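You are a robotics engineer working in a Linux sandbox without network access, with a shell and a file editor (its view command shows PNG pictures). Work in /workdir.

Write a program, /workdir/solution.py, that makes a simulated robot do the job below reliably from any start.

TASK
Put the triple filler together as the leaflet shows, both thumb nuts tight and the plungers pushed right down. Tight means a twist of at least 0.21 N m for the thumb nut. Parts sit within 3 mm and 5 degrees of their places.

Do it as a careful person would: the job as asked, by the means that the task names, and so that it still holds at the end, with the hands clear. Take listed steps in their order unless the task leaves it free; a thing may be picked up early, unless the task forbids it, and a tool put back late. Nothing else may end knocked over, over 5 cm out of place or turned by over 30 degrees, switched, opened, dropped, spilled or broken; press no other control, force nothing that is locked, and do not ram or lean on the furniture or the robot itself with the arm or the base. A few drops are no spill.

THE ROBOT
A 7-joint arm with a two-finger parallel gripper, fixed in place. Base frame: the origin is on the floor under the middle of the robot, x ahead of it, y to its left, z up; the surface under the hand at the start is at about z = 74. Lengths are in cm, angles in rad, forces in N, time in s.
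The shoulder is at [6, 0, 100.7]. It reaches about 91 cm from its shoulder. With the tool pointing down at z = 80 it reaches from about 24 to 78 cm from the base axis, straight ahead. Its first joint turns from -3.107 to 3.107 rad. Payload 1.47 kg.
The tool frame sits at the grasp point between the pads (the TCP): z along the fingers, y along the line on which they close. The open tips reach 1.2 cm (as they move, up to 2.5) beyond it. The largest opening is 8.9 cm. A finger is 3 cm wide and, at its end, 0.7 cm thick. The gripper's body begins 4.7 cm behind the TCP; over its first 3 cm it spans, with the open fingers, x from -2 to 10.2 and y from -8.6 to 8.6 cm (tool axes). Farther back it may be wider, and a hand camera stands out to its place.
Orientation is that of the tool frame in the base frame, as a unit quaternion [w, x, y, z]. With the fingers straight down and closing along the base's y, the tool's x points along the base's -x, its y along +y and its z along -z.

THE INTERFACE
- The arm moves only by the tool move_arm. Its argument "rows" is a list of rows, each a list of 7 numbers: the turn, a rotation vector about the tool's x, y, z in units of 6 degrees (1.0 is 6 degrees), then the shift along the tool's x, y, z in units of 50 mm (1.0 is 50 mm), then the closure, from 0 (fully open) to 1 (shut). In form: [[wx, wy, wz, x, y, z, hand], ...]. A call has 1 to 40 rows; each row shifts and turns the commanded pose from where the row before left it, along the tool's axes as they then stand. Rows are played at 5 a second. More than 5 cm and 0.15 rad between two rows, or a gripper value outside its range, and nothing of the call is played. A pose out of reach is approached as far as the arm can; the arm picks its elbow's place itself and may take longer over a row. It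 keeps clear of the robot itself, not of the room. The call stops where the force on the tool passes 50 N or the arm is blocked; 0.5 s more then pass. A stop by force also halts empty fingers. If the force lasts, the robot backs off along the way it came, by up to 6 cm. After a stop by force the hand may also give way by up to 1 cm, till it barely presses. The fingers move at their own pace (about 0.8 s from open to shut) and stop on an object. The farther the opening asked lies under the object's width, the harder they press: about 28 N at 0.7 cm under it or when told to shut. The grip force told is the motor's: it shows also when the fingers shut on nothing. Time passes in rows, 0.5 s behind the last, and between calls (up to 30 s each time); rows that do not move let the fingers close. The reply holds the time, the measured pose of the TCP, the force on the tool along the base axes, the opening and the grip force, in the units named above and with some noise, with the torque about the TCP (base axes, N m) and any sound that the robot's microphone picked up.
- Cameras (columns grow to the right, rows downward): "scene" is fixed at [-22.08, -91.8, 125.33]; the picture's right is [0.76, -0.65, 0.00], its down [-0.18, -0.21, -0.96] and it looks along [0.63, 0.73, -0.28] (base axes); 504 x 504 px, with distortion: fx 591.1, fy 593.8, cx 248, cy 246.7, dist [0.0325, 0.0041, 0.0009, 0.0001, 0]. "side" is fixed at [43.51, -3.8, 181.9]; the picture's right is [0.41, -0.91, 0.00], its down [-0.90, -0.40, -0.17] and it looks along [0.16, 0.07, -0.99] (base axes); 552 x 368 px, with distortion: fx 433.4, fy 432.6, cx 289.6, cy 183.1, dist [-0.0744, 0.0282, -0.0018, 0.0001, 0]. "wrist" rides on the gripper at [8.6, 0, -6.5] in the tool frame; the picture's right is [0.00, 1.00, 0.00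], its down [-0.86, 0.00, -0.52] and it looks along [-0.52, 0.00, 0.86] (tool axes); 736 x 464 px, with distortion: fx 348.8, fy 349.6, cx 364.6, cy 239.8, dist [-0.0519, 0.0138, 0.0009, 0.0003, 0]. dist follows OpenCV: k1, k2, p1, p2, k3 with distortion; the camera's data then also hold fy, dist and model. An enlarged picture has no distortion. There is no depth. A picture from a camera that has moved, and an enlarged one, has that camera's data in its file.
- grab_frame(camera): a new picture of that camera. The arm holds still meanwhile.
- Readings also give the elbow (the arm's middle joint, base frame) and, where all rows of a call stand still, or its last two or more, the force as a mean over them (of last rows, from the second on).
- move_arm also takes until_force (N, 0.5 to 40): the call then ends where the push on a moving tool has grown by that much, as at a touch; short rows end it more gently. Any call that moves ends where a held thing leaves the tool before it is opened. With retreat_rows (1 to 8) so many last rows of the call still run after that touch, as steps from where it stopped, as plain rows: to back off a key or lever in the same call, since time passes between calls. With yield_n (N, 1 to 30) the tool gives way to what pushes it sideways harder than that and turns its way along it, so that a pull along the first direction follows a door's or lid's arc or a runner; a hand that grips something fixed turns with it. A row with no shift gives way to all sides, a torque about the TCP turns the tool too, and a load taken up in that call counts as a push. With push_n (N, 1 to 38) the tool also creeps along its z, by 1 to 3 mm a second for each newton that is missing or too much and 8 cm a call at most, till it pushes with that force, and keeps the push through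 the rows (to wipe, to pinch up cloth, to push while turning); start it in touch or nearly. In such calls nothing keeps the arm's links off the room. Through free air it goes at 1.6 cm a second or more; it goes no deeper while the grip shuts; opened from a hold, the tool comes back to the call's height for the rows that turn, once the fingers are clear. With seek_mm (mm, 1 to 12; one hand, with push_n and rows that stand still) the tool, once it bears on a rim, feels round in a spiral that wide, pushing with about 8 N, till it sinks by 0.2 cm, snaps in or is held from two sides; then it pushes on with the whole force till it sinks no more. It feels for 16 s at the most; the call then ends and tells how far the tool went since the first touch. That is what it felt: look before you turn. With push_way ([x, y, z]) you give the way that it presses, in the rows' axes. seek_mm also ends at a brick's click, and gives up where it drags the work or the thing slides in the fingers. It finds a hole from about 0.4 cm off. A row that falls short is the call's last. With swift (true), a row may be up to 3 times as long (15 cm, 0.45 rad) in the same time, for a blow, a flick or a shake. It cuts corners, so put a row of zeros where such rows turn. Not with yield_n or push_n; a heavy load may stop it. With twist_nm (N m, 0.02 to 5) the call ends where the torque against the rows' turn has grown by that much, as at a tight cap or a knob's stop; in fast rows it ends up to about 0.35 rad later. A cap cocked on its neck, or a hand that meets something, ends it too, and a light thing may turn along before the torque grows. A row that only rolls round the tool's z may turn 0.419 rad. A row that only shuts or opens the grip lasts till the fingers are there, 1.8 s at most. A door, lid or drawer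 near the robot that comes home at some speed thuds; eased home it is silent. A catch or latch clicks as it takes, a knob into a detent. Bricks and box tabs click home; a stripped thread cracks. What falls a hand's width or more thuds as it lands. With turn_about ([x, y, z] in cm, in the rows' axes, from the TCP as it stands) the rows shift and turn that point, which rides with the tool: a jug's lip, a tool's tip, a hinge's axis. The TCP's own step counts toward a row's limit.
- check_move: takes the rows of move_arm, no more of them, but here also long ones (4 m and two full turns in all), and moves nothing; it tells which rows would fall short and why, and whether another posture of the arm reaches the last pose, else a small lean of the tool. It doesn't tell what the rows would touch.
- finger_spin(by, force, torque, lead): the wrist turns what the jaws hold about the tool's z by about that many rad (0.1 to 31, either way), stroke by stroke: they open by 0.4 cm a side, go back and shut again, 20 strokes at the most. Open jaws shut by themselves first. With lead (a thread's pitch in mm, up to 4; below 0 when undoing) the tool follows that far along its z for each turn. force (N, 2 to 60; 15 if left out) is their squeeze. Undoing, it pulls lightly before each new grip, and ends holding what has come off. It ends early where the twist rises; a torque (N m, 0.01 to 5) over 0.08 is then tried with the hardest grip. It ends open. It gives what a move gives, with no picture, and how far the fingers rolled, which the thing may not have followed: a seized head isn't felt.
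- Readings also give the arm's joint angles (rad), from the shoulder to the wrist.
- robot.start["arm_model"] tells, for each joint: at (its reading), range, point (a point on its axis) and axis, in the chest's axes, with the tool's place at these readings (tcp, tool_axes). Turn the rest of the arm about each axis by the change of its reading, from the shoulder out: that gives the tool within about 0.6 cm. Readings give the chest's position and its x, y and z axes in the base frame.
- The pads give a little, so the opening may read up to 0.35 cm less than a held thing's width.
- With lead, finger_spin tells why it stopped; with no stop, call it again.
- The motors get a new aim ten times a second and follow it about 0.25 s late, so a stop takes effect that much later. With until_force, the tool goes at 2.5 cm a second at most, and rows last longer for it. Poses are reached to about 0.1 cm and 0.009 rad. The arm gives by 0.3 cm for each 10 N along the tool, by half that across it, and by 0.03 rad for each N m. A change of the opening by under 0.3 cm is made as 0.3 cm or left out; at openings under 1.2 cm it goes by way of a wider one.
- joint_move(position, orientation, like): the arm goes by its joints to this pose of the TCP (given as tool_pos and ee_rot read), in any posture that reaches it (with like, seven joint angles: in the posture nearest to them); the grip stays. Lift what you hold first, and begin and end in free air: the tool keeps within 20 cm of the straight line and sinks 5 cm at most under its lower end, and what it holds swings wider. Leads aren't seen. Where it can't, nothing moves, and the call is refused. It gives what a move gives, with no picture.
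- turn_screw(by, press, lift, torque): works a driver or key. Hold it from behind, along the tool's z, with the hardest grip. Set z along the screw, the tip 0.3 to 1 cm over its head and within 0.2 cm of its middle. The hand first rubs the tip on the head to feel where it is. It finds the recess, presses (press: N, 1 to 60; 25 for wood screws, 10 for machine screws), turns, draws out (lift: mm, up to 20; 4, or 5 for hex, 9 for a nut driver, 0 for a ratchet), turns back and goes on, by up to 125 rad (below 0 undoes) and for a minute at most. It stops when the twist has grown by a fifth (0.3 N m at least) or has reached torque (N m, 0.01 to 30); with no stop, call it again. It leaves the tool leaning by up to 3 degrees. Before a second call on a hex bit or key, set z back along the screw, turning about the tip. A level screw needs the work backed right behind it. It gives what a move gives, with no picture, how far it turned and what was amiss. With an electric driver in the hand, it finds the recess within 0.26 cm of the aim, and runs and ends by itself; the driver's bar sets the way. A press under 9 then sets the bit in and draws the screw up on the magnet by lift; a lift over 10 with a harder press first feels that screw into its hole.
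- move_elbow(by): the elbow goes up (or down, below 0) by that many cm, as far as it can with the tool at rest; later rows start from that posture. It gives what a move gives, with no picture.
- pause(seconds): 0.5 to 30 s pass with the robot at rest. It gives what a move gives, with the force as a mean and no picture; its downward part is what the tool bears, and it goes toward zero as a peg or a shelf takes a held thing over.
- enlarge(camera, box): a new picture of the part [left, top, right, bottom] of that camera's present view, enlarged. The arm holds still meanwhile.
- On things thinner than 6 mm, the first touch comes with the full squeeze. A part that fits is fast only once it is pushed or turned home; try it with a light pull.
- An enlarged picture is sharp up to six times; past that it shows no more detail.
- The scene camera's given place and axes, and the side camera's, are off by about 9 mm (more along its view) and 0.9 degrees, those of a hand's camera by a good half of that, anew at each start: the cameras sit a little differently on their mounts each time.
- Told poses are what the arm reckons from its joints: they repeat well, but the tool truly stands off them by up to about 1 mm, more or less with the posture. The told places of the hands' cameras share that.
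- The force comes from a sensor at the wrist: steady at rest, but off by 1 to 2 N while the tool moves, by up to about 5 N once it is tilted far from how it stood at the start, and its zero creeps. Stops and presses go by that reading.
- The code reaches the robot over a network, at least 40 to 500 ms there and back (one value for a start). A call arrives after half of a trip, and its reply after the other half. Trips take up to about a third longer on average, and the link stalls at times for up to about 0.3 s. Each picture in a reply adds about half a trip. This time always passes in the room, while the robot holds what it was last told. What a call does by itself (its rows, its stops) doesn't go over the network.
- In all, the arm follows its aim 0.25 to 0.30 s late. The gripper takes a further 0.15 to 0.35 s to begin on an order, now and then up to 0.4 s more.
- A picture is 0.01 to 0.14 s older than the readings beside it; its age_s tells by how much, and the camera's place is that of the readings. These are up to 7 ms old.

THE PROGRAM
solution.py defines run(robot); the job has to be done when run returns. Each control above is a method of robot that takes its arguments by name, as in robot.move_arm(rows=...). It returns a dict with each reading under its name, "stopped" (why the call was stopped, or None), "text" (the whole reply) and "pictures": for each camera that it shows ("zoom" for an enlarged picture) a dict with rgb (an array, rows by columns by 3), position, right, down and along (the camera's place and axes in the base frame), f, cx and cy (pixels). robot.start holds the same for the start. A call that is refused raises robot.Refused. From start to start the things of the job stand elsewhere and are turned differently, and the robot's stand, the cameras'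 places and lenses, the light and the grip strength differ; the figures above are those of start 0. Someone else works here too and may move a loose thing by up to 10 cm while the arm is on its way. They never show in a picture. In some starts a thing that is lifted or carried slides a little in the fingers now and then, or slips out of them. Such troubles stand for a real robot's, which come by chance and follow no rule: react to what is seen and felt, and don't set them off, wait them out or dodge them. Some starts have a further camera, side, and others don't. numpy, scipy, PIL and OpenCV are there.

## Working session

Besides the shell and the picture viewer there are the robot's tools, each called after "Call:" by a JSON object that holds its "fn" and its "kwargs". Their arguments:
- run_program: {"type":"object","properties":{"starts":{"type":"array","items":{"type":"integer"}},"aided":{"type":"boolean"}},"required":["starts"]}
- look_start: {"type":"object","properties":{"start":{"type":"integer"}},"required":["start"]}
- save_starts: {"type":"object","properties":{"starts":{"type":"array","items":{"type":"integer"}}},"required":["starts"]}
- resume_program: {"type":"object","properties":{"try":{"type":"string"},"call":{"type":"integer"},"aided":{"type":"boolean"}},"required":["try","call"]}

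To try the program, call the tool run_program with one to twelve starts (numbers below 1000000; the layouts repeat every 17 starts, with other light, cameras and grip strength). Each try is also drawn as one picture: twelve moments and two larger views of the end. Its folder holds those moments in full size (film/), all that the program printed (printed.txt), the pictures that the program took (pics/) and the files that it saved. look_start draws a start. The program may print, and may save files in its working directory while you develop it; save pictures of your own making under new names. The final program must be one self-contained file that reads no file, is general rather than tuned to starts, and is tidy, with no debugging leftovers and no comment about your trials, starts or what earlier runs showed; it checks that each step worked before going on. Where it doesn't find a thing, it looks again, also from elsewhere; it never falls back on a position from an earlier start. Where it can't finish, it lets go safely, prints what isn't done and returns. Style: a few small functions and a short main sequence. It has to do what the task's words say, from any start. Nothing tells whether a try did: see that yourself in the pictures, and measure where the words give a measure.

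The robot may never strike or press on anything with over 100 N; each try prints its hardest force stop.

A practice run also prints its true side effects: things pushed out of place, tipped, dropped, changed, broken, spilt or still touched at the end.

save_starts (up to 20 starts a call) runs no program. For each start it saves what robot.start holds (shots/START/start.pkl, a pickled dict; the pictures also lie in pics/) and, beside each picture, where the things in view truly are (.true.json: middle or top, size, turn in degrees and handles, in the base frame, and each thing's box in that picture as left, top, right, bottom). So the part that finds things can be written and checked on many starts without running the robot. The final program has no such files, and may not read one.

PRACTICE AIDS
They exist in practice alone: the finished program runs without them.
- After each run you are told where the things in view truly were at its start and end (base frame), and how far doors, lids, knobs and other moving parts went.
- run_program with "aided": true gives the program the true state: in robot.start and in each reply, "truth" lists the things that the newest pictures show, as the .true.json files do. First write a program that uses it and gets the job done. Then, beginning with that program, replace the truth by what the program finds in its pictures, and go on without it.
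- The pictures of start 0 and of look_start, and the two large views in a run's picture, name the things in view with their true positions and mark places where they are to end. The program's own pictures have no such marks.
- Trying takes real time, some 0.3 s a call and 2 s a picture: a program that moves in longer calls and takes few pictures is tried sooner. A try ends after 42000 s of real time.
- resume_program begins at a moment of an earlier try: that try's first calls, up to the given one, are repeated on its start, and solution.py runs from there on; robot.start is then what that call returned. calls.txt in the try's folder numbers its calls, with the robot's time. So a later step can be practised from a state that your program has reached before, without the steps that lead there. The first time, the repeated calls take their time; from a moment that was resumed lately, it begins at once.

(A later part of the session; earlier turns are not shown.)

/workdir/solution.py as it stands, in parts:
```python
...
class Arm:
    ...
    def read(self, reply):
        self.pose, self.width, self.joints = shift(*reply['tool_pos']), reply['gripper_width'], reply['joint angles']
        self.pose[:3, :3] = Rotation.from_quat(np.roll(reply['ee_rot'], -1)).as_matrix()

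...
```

Call:
{"fn": "run_program", "kwargs": {"starts": [131,132,133,134,135,136,137,138,139,140]}}

```text
start 131: the program ran to its end; ended at 1386 s after 441 calls; force stops 0; side effects: none; picture: runs/050_start131/film.png
truly, at the start (base frame, cm): filler stand middle [63.5, -5.0, 81.1], turned -90.0 degrees; filler nozzle middle [52.3, 30.5, 76.0], turned -166.0 degrees; filler barrel middle [45.6, -33.1, 77.0], turned -110.0 degrees; filler plunger middle [44.5, 25.5, 78.2], turned -119.0 degrees; filler nozzle middle [52.5, 3.2, 76.0], turned -113.0 degrees; filler barrel middle [52.6, -42.1, 77.0], turned -175.0 degrees; filler plunger middle [44.0, 10.5, 78.2], turned -138.0 degrees; filler nozzle middle [79.4, 15.2, 76.0], turned -92.0 degrees; filler barrel middle [80.0, -13.3, 77.0], turned 27.0 degrees; filler plunger middle [54.2, 14.0, 78.2], turned -174.0 degrees; clamp plate middle [71.2, -30.9, 75.9], turned -89.0 degrees; thumb nut middle [76.3, -3.9, 74.7], turned 124.0 degrees; thumb nut middle [73.7, -15.1, 74.7], turned 59.0 degrees; plate rest middle [71.2, -30.9, 74.8], turned -89.0 degrees
truly, at the end (base frame, cm): filler stand middle [63.5, -5.0, 81.1], turned -90.0 degrees; filler nozzle middle [63.5, -0.1, 79.0], turned 106.0 degrees; filler barrel middle [63.5, -5.0, 82.9], turned -133.0 degrees; filler plunger middle [63.6, 0.0, 85.3], turned -89.0 degrees; filler nozzle middle [63.5, -10.0, 79.0], turned 154.0 degrees; filler barrel middle [63.5, -0.1, 82.9], turned -70.0 degrees; filler plunger middle [63.5, -4.9, 85.3], turned 158.0 degrees; filler nozzle middle [63.5, -5.0, 79.0], turned -101.0 degrees; filler barrel middle [63.5, -9.9, 82.9], turned -12.0 degrees; filler plunger middle [63.5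, -9.9, 85.3], turned 98.0 degrees; clamp plate middle [63.4, -4.9, 86.2], turned -90.0 degrees; thumb nut middle [63.5, 4.8, 87.2], turned 136.0 degrees; thumb nut middle [63.5, -14.8, 87.3], turned 134.0 degrees; plate rest middle [70.7, -32.5, 74.8], turned -91.0 degrees
Setback: stopped in row 14: the held thing left the tool
The filler is assembled.

start 132: the program ran to its end; ended at 1433 s after 420 calls; force stops 0; side effects: none; picture: runs/050_start132/film.png
truly, at the start (base frame, cm): filler stand middle [57.6, -2.0, 81.1], turned 166.0 degrees; filler nozzle middle [55.6, 13.6, 76.0], turned 164.0 degrees; filler barrel middle [51.4, -30.8, 77.0], turned 49.0 degrees; filler plunger middle [44.7, 11.5, 78.2], turned -61.0 degrees; filler nozzle middle [57.2, 31.0, 76.0], turned -122.0 degrees; filler barrel middle [54.2, -21.9, 77.0], turned -103.0 degrees; filler plunger middle [72.2, 18.8, 78.8], turned -85.0 degrees; filler nozzle middle [85.8, 17.3, 76.0], turned 110.0 degrees; filler barrel middle [57.3, -42.9, 77.0], turned -38.0 degrees; filler plunger middle [72.7, 12.9, 78.8], turned -85.0 degrees; clamp plate middle [71.5, -34.2, 75.9], turned -67.0 degrees; thumb nut middle [77.6, 2.4, 74.7], turned 20.0 degrees; thumb nut middle [69.8, -19.9, 74.7], turned -98.0 degrees
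truly, at the end (base frame, cm): filler stand middle [57.5, -2.0, 81.1], turned 166.0 degrees; filler nozzle middle [62.4, -3.3, 79.0], turned 150.0 degrees; filler barrel middle [57.6, -2.1, 82.9], turned 87.0 degrees; filler plunger middle [62.3, -3.3, 85.3], turned -81.0 degrees; filler nozzle middle [57.6, -2.1, 79.0], turned -128.0 degrees; filler barrel middle [62.4, -3.2, 82.9], turned -51.0 degrees; filler plunger middle [52.8, -0.9, 85.3], turned -100.0 degrees; filler nozzle middle [52.7, -0.9, 79.0], turned -123.0 degrees; filler barrel middle [52.7, -1.0, 82.9], turned 7.0 degrees; filler plunger middle [57.6, -2.1, 85.3], turned -101.0 degrees; clamp plate middle [57.5, -2.1, 86.2], turned -14.0 degrees; thumb nut middle [67.1, -4.4, 87.3], turned 57.0 degrees; thumb nut middle [48.0, 0.3, 87.2], turned 77.0 degrees; filler rack middle [68.7, 18.5, 75.7], turned -85.0 degrees
The filler is assembled.

start 133: the program ran to its end; ended at 1231 s after 418 calls; force stops 0; side effects: none; picture: runs/050_start133/film.png
truly, at the start (base frame, cm): filler stand middle [54.5, -6.7, 81.1], turned -145.0 degrees; filler nozzle middle [85.9, 21.8, 76.0], turned -108.0 degrees; filler barrel middle [83.6, -38.1, 77.0], turned -146.0 degrees; filler plunger middle [68.7, 30.9, 78.2], turned 92.0 degrees; filler nozzle middle [46.0, 26.6, 76.0], turned 41.0 degrees; filler barrel middle [51.5, -44.0, 77.0], turned -63.0 degrees; filler plunger middle [70.0, 23.1, 78.8], turned 150.0 degrees; filler nozzle middle [44.6, 11.5, 76.0], turned 0.0 degrees; filler barrel middle [58.4, -49.8, 77.0], turned -30.0 degrees; filler plunger middle [73.0, 2.3, 78.2], turned 89.0 degrees; clamp plate middle [72.5, -35.5, 75.9], turned -92.0 degrees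; thumb nut middle [72.9, -6.4, 74.7], turned -68.0 degrees; thumb nut middle [72.2, -19.9, 74.7], turned -118.0 degrees
truly, at the end (base frame, cm): filler stand middle [54.5, -6.7, 81.1], turned -145.0 degrees; filler nozzle middle [58.6, -3.8, 79.0], turned -91.0 degrees; filler barrel middle [54.4, -6.6, 82.9], turned 123.0 degrees; filler plunger middle [58.6, -3.7, 85.3], turned 63.0 degrees; filler nozzle middle [54.5, -6.6, 79.0], turned 17.0 degrees; filler barrel middle [50.3, -9.5, 82.9], turned -31.0 degrees; filler plunger middle [54.4, -6.7, 85.3], turned 135.0 degrees; filler nozzle middle [50.3, -9.5, 79.0], turned -12.0 degrees; filler barrel middle [58.6, -3.7, 82.9], turned 31.0 degrees; filler plunger middle [50.3, -9.5, 85.3], turned 100.0 degrees; clamp plate middle [54.5, -6.6, 86.2], turned 35.0 degrees; thumb nut middle [46.4, -12.3, 87.2], turned 9.0 degrees; thumb nut middle [62.5, -1.1, 87.2], turned 70.0 degrees; filler rack middle [66.5, 17.0, 75.7], turned -90.0 degrees
The filler is assembled.

start 134: the program ran to its end; ended at 1230 s after 412 calls; force stops 0; side effects: none; picture: runs/050_start134/film.png
truly, at the start (base frame, cm): filler stand middle [53.8, -11.5, 81.1], turned 180.0 degrees; filler nozzle middle [53.3, 16.7, 76.0], turned -153.0 degrees; filler barrel middle [76.0, -14.8, 77.0], turned 145.0 degrees; filler plunger middle [70.6, 31.4, 78.8], turned -91.0 degrees; filler nozzle middle [76.8, 2.2, 76.0], turned -16.0 degrees; filler barrel middle [60.6, -37.4, 77.0], turned 59.0 degrees; filler plunger middle [46.0, 11.7, 78.2], turned -91.0 degrees; filler nozzle middle [59.2, -0.7, 76.0], turned 21.0 degrees; filler barrel middle [43.7, -32.2, 77.0], turned -112.0 degrees;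 filler plunger middle [62.3, 9.5, 78.2], turned 15.0 degrees; clamp plate middle [70.3, -36.1, 75.9], turned -97.0 degrees; thumb nut middle [66.4, -1.5, 74.7], turned 80.0 degrees; thumb nut middle [77.9, -6.0, 74.7], turned -102.0 degrees
truly, at the end (base frame, cm): filler stand middle [53.8, -11.4, 81.1], turned 179.0 degrees; filler nozzle middle [58.9, -11.4, 79.0], turned 173.0 degrees; filler barrel middle [48.8, -11.3, 82.9], turned 149.0 degrees; filler plunger middle [58.9, -11.4, 85.3], turned -125.0 degrees; filler nozzle middle [53.9, -11.4, 79.0], turned -38.0 degrees; filler barrel middle [58.9, -11.4, 82.9], turned 78.0 degrees; filler plunger middle [54.0, -11.4, 85.3], turned -119.0 degrees; filler nozzle middle [48.8, -11.3, 79.0], turned 12.0 degrees; filler barrel middle [53.9, -11.4, 82.9], turned -81.0 degrees; filler plunger middle [48.8, -11.2, 85.3], turned -4.0 degrees; clamp plate middle [53.9, -11.4, 86.2], turned -1.0 degrees; thumb nut middle [44.0, -11.3, 87.3], turned 105.0 degrees; thumb nut middle [63.6, -11.6, 87.2], turned 39.0 degrees; filler rack middle [67.0, 25.5, 75.7], turned -91.0 degrees
The filler is assembled.

start 135: the program ran to its end; ended at 1390 s after 413 calls; force stops 0; side effects: none; picture: runs/050_start135/film.png
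truly, at the start (base frame, cm): filler stand middle [49.2, -3.4, 81.1], turned 71.0 degrees; filler nozzle middle [56.8, 42.1, 76.0], turned -153.0 degrees; filler barrel middle [64.5, -14.5, 77.0], turned 125.0 degrees; filler plunger middle [54.0, 30.9, 78.2], turned 134.0 degrees; filler nozzle middle [79.0, 8.6, 76.0], turned -130.0 degrees; filler barrel middle [64.1, 5.9, 77.0], turned 84.0 degrees; filler plunger middle [55.4, 24.6, 78.2], turned 125.0 degrees; filler nozzle middle [66.5, -0.8, 76.0], turned 20.0 degrees; filler barrel middle [80.2, -25.4, 77.0], turned -159.0 degrees; filler plunger middle [75.8, 15.6, 78.2], turned -23.0 degrees; clamp plate middle [72.0, -27.3, 75.9], turned -84.0 degrees; thumb nut middle [77.6, 1.6, 74.7], turned -60.0 degrees; thumb nut middle [72.2, -8.1, 74.7], turned -53.0 degrees; filler rack middle [66.5, 27.0, 75.7], turned -90.0 degrees
truly, at the end (base frame, cm): filler stand middle [49.2, -3.4, 81.1], turned 70.0 degrees; filler nozzle middle [50.9, 1.2, 79.0], turned -151.0 degrees; filler barrel middle [49.3, -3.4, 82.9], turned 179.0 degrees; filler plunger middle [50.9, 1.2, 85.3], turned 146.0 degrees; filler nozzle middle [49.2, -3.4, 79.0], turned -121.0 degrees; filler barrel middle [47.6, -8.2, 82.9], turned 105.0 degrees; filler plunger middle [47.6, -8.2, 85.3], turned 97.0 degrees; filler nozzle middle [47.5, -8.2, 79.0], turned 101.0 degrees; filler barrel middle [50.9, 1.2, 82.9], turned -65.0 degrees; filler plunger middle [49.3, -3.4, 85.3], turned 2.0 degrees; clamp plate middle [49.1, -3.3, 86.2], turned 70.0 degrees; thumb nut middle [52.4, 5.8, 87.2], turned 101.0 degrees; thumb nut middle [45.9, -12.6, 87.3], turned -26.0 degrees; plate rest middle [72.0, -27.3, 74.8], turned -84.0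 degrees
The filler is assembled.

start 136: the program ran to its end; ended at 1235 s after 425 calls; force stops 0; side effects: none; picture: runs/050_start136/film.png
truly, at the start (base frame, cm): filler stand middle [51.6, 6.0, 81.1], turned -87.0 degrees; filler nozzle middle [65.9, -0.4, 76.0], turned 108.0 degrees; filler barrel middle [55.5, -12.1, 77.0], turned -31.0 degrees; filler plunger middle [55.5, 37.6, 78.2], turned -165.0 degrees; filler nozzle middle [78.1, 21.9, 76.0], turned -96.0 degrees; filler barrel middle [62.4, -7.9, 77.0], turned 117.0 degrees; filler plunger middle [53.1, 23.6, 78.2], turned -132.0 degrees; filler nozzle middle [66.3, 12.4, 76.0], turned 133.0 degrees; filler barrel middle [71.7, -11.6, 77.0], turned -2.0 degrees; filler plunger middle [69.2, 23.4, 78.8], turned -94.0 degrees; clamp plate middle [71.1, -27.3, 75.9], turned -89.0 degrees; thumb nut middle [77.5, 12.6, 74.7], turned 142.0 degrees; thumb nut middle [78.1, 5.2, 74.7], turned -44.0 degrees
truly, at the end (base frame, cm): filler stand middle [51.6, 6.0, 81.1], turned -87.0 degrees; filler nozzle middle [51.9, 1.0, 79.0], turned 43.0 degrees; filler barrel middle [51.7, 6.0, 82.9], turned 60.0 degrees; filler plunger middle [51.5, 10.9, 85.3], turned -146.0 degrees; filler nozzle middle [51.4, 11.0, 79.0], turned -61.0 degrees; filler barrel middle [51.8, 1.1, 82.9], turned 88.0 degrees; filler plunger middle [51.8, 1.2, 85.3], turned 114.0 degrees; filler nozzle middle [51.7, 6.0, 79.0], turned -172.0 degrees; filler barrel middle [51.4, 10.9, 82.9], turned 74.0 degrees; filler plunger middle [51.7, 6.0, 85.3], turned -61.0 degrees; clamp plate middle [51.6, 6.0, 86.2], turned 92.0 degrees; thumb nut middle [51.2, 15.8, 87.2], turned -53.0 degrees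; thumb nut middle [52.1, -3.7, 87.3], turned 157.0 degrees; plate rest middle [71.1, -27.3, 74.8], turned -89.0 degrees
Setback: the thumb nut is not where it was
The filler is assembled.

start 137: the program ran to its end; ended at 1454 s after 447 calls; force stops 0; side effects: none; picture: runs/050_start137/film.png
truly, at the start (base frame, cm): filler stand middle [54.3, 5.8, 81.1], turned -103.0 degrees; filler nozzle middle [79.4, 43.7, 76.0], turned -98.0 degrees; filler barrel middle [76.3, -2.6, 77.0], turned 65.0 degrees; filler plunger middle [51.4, 39.0, 78.2], turned -135.0 degrees; filler nozzle middle [78.6, 34.7, 76.0], turned -128.0 degrees; filler barrel middle [57.3, -28.7, 77.0], turned -31.0 degrees; filler plunger middle [50.6, 27.2, 78.2], turned -12.0 degrees; filler nozzle middle [65.3, 48.6, 76.0], turned 128.0 degrees; filler barrel middle [55.5, -21.0, 77.0], turned 170.0 degrees; filler plunger middle [70.0, 26.0, 78.8], turned -90.0 degrees; clamp plate middle [71.1, -19.3, 75.9], turned -92.0 degrees; thumb nut middle [66.6, -3.6, 74.7], turned -99.0 degrees; thumb nut middle [66.0, 8.0, 74.7], turned 116.0 degrees; filler rack middle [66.5, 32.0, 75.7], turned -90.0 degrees
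truly, at the end (base frame, cm): filler stand middle [54.3, 5.8, 81.1], turned -103.0 degrees; filler nozzle middle [55.4, 10.6, 79.0], turned -69.0 degrees; filler barrel middle [53.3, 1.0, 82.9], turned 82.0 degrees; filler plunger middle [55.4, 10.6, 85.3], turned -117.0 degrees; filler nozzle middle [53.3, 1.0, 79.0], turned -180.0 degrees; filler barrel middle [55.4, 10.6, 82.9], turned 41.0 degrees; filler plunger middle [53.3, 1.0, 85.3], turned -8.0 degrees; filler nozzle middle [54.4, 5.8, 79.0], turned 76.0 degrees; filler barrel middle [54.4, 5.8, 82.9], turned -118.0 degrees; filler plunger middle [54.4, 5.8, 85.3], turned -68.0 degrees; clamp plate middle [54.3, 5.9, 86.2], turned 77.0 degrees; thumb nut middle [56.5, 15.4, 87.2], turned 70.0 degrees; thumb nut middle [52.1, -3.8, 87.3], turned 164.0 degrees; plate rest middle [71.1, -19.3, 74.8], turned -92.0 degrees
Setback: the barrel is not where it was
The filler is assembled.

start 138: the program ran to its end; ended at 1583 s after 442 calls; force stops 0; side effects: none; picture: runs/050_start138/film.png
truly, at the start (base frame, cm): filler stand middle [64.5, 3.8, 81.1], turned -90.0 degrees; filler nozzle middle [81.5, 39.2, 76.0], turned 4.0 degrees; filler barrel middle [76.9, -8.0, 77.0], turned 138.0 degrees; filler plunger middle [61.1, 44.4, 78.2], turned 119.0 degrees; filler nozzle middle [49.3, 5.4, 76.0], turned 29.0 degrees; filler barrel middle [54.3, -1.5, 77.0], turned -38.0 degrees; filler plunger middle [58.3, 30.7, 78.8], turned -88.0 degrees; filler nozzle middle [48.5, 13.0, 76.0], turned -130.0 degrees; filler barrel middle [44.3, -16.0, 77.0], turned 46.0 degrees; filler plunger middle [58.5, 24.7, 78.8], turned -88.0 degrees; clamp plate middle [69.6, -23.6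, 75.9], turned -97.0 degrees; thumb nut middle [72.8, 18.9, 74.7], turned -95.0 degrees; thumb nut middle [74.0, 6.3, 74.7], turned 163.0 degrees
truly, at the end (base frame, cm): filler stand middle [64.4, 3.8, 81.1], turned -90.0 degrees; filler nozzle middle [64.4, 8.7, 79.0], turned 34.0 degrees; filler barrel middle [64.4, 3.7, 82.9], turned -164.0 degrees; filler plunger middle [64.4, 8.7, 85.3], turned 146.0 degrees; filler nozzle middle [64.4, -1.2, 79.0], turned -31.0 degrees; filler barrel middle [64.5, -1.2, 82.9], turned -88.0 degrees; filler plunger middle [64.4, 3.7, 85.3], turned -58.0 degrees; filler nozzle middle [64.4, 3.7, 79.0], turned -81.0 degrees; filler barrel middle [64.4, 8.7, 82.9], turned 110.0 degrees; filler plunger middle [64.5, -1.1, 85.3], turned 155.0 degrees; clamp plate middle [64.3, 3.8, 86.2], turned 90.0 degrees; thumb nut middle [64.4, 13.6, 87.2], turned 41.0 degrees; thumb nut middle [64.5, -6.0, 87.3], turned -151.0 degrees; plate rest middle [69.6, -23.6, 74.8], turned -97.0 degrees
The filler is assembled.

start 139: the program ran to its end; ended at 1341 s after 428 calls; force stops 0; side effects: none; picture: runs/050_start139/film.png
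truly, at the start (base frame, cm): filler stand middle [63.1, 2.8, 81.1], turned -92.0 degrees; filler nozzle middle [48.7, 19.2, 76.0], turned 42.0 degrees; filler barrel middle [46.1, 3.1, 77.0], turned 83.0 degrees; filler plunger middle [52.0, 33.1, 78.2], turned 41.0 degrees; filler nozzle middle [76.0, 13.8, 76.0], turned -122.0 degrees; filler barrel middle [51.6, -3.4, 77.0], turned 38.0 degrees; filler plunger middle [68.7, 26.1, 78.8], turned -88.0 degrees; filler nozzle middle [52.1, 7.6, 76.0], turned -112.0 degrees; filler barrel middle [48.6, -32.3, 77.0], turned -123.0 degrees; filler plunger middle [68.9, 20.1, 78.8], turned -88.0 degrees; clamp plate middle [64.9, -24.8, 75.9], turned -80.0 degrees; thumb nut middle [77.2, -3.5, 74.7], turned -106.0 degrees; thumb nut middle [79.9, 5.3, 74.7], turned 3.0 degrees; plate rest middle [64.9, -24.8, 74.8], turned -80.0 degrees
truly, at the end (base frame, cm): filler stand middle [63.1, 2.8, 81.1], turned -92.0 degrees; filler nozzle middle [63.2, 7.8, 79.0], turned 77.0 degrees; filler barrel middle [63.2, 2.8, 82.9], turned 136.0 degrees; filler plunger middle [63.3, 7.8, 85.3], turned 62.0 degrees; filler nozzle middle [63.1, 2.8, 79.0], turned -127.0 degrees; filler barrel middle [63.0, -2.2, 82.9], turned -7.0 degrees; filler plunger middle [63.1, 2.8, 85.3], turned -46.0 degrees; filler nozzle middle [63.0, -2.2, 79.0], turned -175.0 degrees; filler barrel middle [63.3, 7.8, 82.9], turned -36.0 degrees; filler plunger middle [63.0, -2.2, 85.3], turned 154.0 degrees; clamp plate middle [63.0, 2.9, 86.2], turned 88.0 degrees; thumb nut middle [62.7, -7.0, 87.3], turned -51.0 degrees; thumb nut middle [63.4, 12.6, 87.2], turned -171.0 degrees; plate rest middle [64.9, -24.8, 74.8], turned -80.0 degrees
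The filler is assembled.

start 140: the program ran to its end; ended at 1349 s after 432 calls; force stops 0; side effects: none; picture: runs/050_start140/film.png
truly, at the start (base frame, cm): filler stand middle [54.6, 8.9, 81.1], turned 4.0 degrees; filler nozzle middle [77.9, 30.0, 76.0], turned -86.0 degrees; filler barrel middle [45.3, -6.1, 77.0], turned 89.0 degrees; filler plunger middle [49.2, 31.3, 78.2], turned -77.0 degrees; filler nozzle middle [73.3, 8.8, 76.0], turned 74.0 degrees; filler barrel middle [52.9, -9.7, 77.0], turned -42.0 degrees; filler plunger middle [46.7, 20.7, 78.2], turned 33.0 degrees; filler nozzle middle [71.5, 16.4, 76.0], turned 154.0 degrees; filler barrel middle [61.1, -5.7, 77.0], turned 126.0 degrees; filler plunger middle [70.0, 26.0, 78.8], turned -90.0 degrees; clamp plate middle [71.9, -25.3, 75.9], turned -91.0 degrees; thumb nut middle [74.2, 3.0, 74.7], turned -106.0 degrees; thumb nut middle [68.7, -3.1, 74.7], turned -17.0 degrees; plate rest middle [71.9, -25.3, 74.8], turned -91.0 degrees
truly, at the end (base frame, cm): filler stand middle [54.6, 8.9, 81.1], turned 4.0 degrees; filler nozzle middle [59.5, 9.3, 79.0], turned -92.0 degrees; filler barrel middle [54.7, 8.9, 82.9], turned 107.0 degrees; filler plunger middle [59.5, 9.3, 85.3], turned -108.0 degrees; filler nozzle middle [54.6, 8.9, 79.0], turned 77.0 degrees; filler barrel middle [59.5, 9.3, 82.9], turned -25.0 degrees; filler plunger middle [49.7, 8.6, 85.3], turned 1.0 degrees; filler nozzle middle [49.6, 8.5, 79.0], turned 120.0 degrees; filler barrel middle [49.7, 8.5, 82.9], turned 130.0 degrees; filler plunger middle [54.7, 9.0, 85.3], turned -105.0 degrees; clamp plate middle [54.6, 9.0, 86.2], turned 4.0 degrees; thumb nut middle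 [64.3, 9.6, 87.2], turned -16.0 degrees; thumb nut middle [44.8, 8.1, 87.3], turned 99.0 degrees; plate rest middle [71.9, -25.3, 74.8], turned -91.0 degrees
Setback: the nozzle is not where it was
The filler is assembled.
```

```bash
cd /workdir && wc -l solution.py && ls runs | tail -12 && cmp solution.py runs/050_start131/solution.py && echo same; ls runs/050_start131; grep -nE "open\(|truth|pickle|imwrite|np\.save|np\.load" solution.py; python -c "import ast;ast.parse(open('solution.py').read());print('parses')"
```

```text
1589 solution.py
048_start130
049_start125
050_start131
050_start132
050_start133
050_start134
050_start135
050_start136
050_start137
050_start138
050_start139
050_start140
same
calls.txt
film
film.png
pics
printed.txt
solution.py
parses
```

View /workdir/runs/050_start131/film.png

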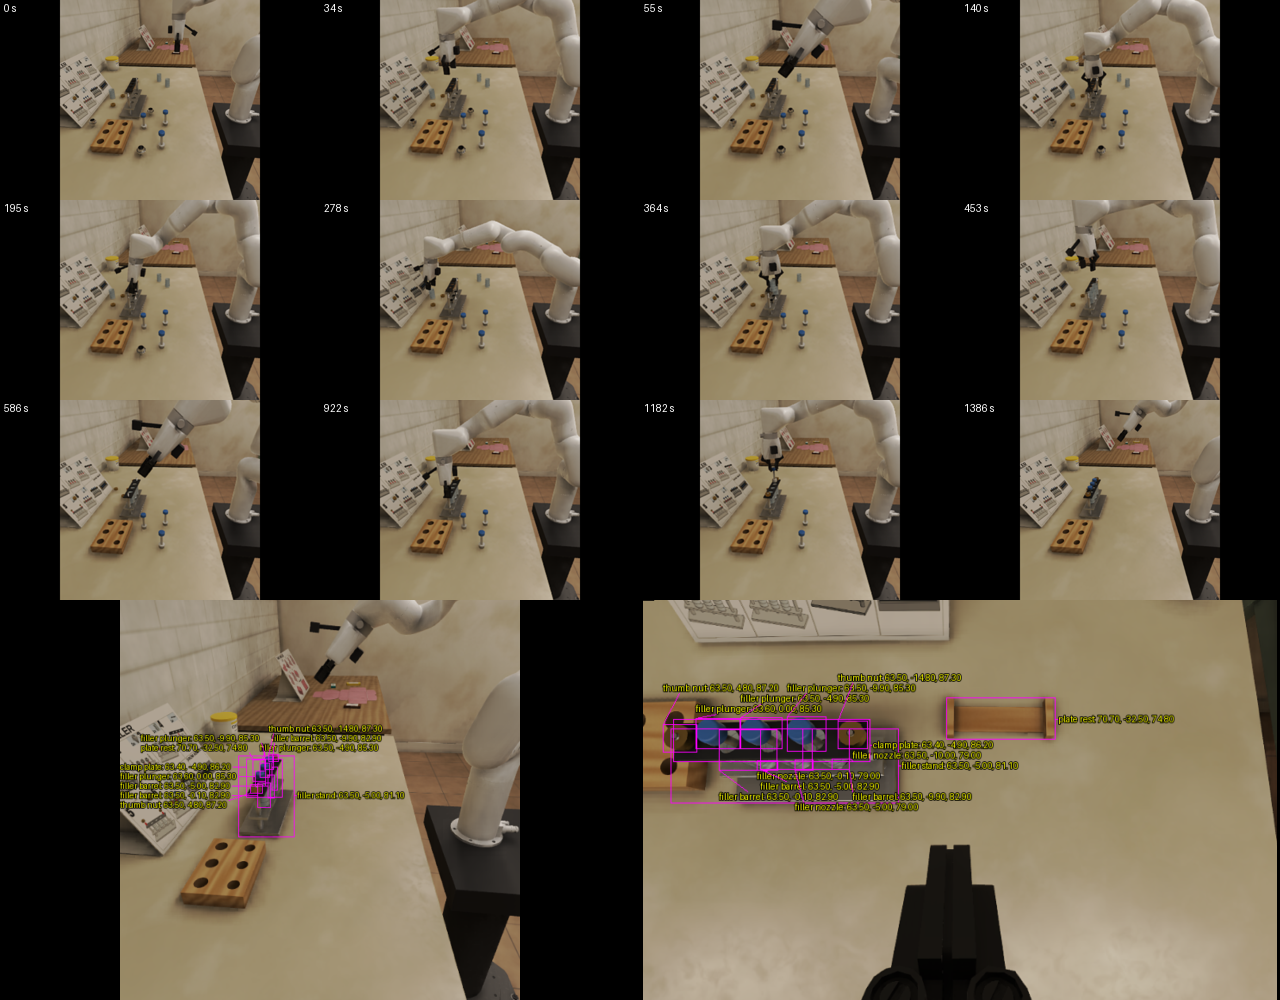

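```bash
cd /workdir && for d in runs/050_start*; do echo "== $d $(cmp -s solution.py $d/solution.py && echo same)"; tail -n 6 $d/printed.txt; done
```

```text
== runs/050_start131 same
Setback: stopped in row 14: the held thing left the tool
The filler is assembled.
== runs/050_start132 same
The filler is assembled.
== runs/050_start133 same
The filler is assembled.
== runs/050_start134 same
The filler is assembled.
== runs/050_start135 same
The filler is assembled.
== runs/050_start136 same
Setback: the thumb nut is not where it was
The filler is assembled.
== runs/050_start137 same
Setback: the barrel is not where it was
The filler is assembled.
== runs/050_start138 same
The filler is assembled.
== runs/050_start139 same
The filler is assembled.
== runs/050_start140 same
Setback: the nozzle is not where it was
The filler is assembled.
```

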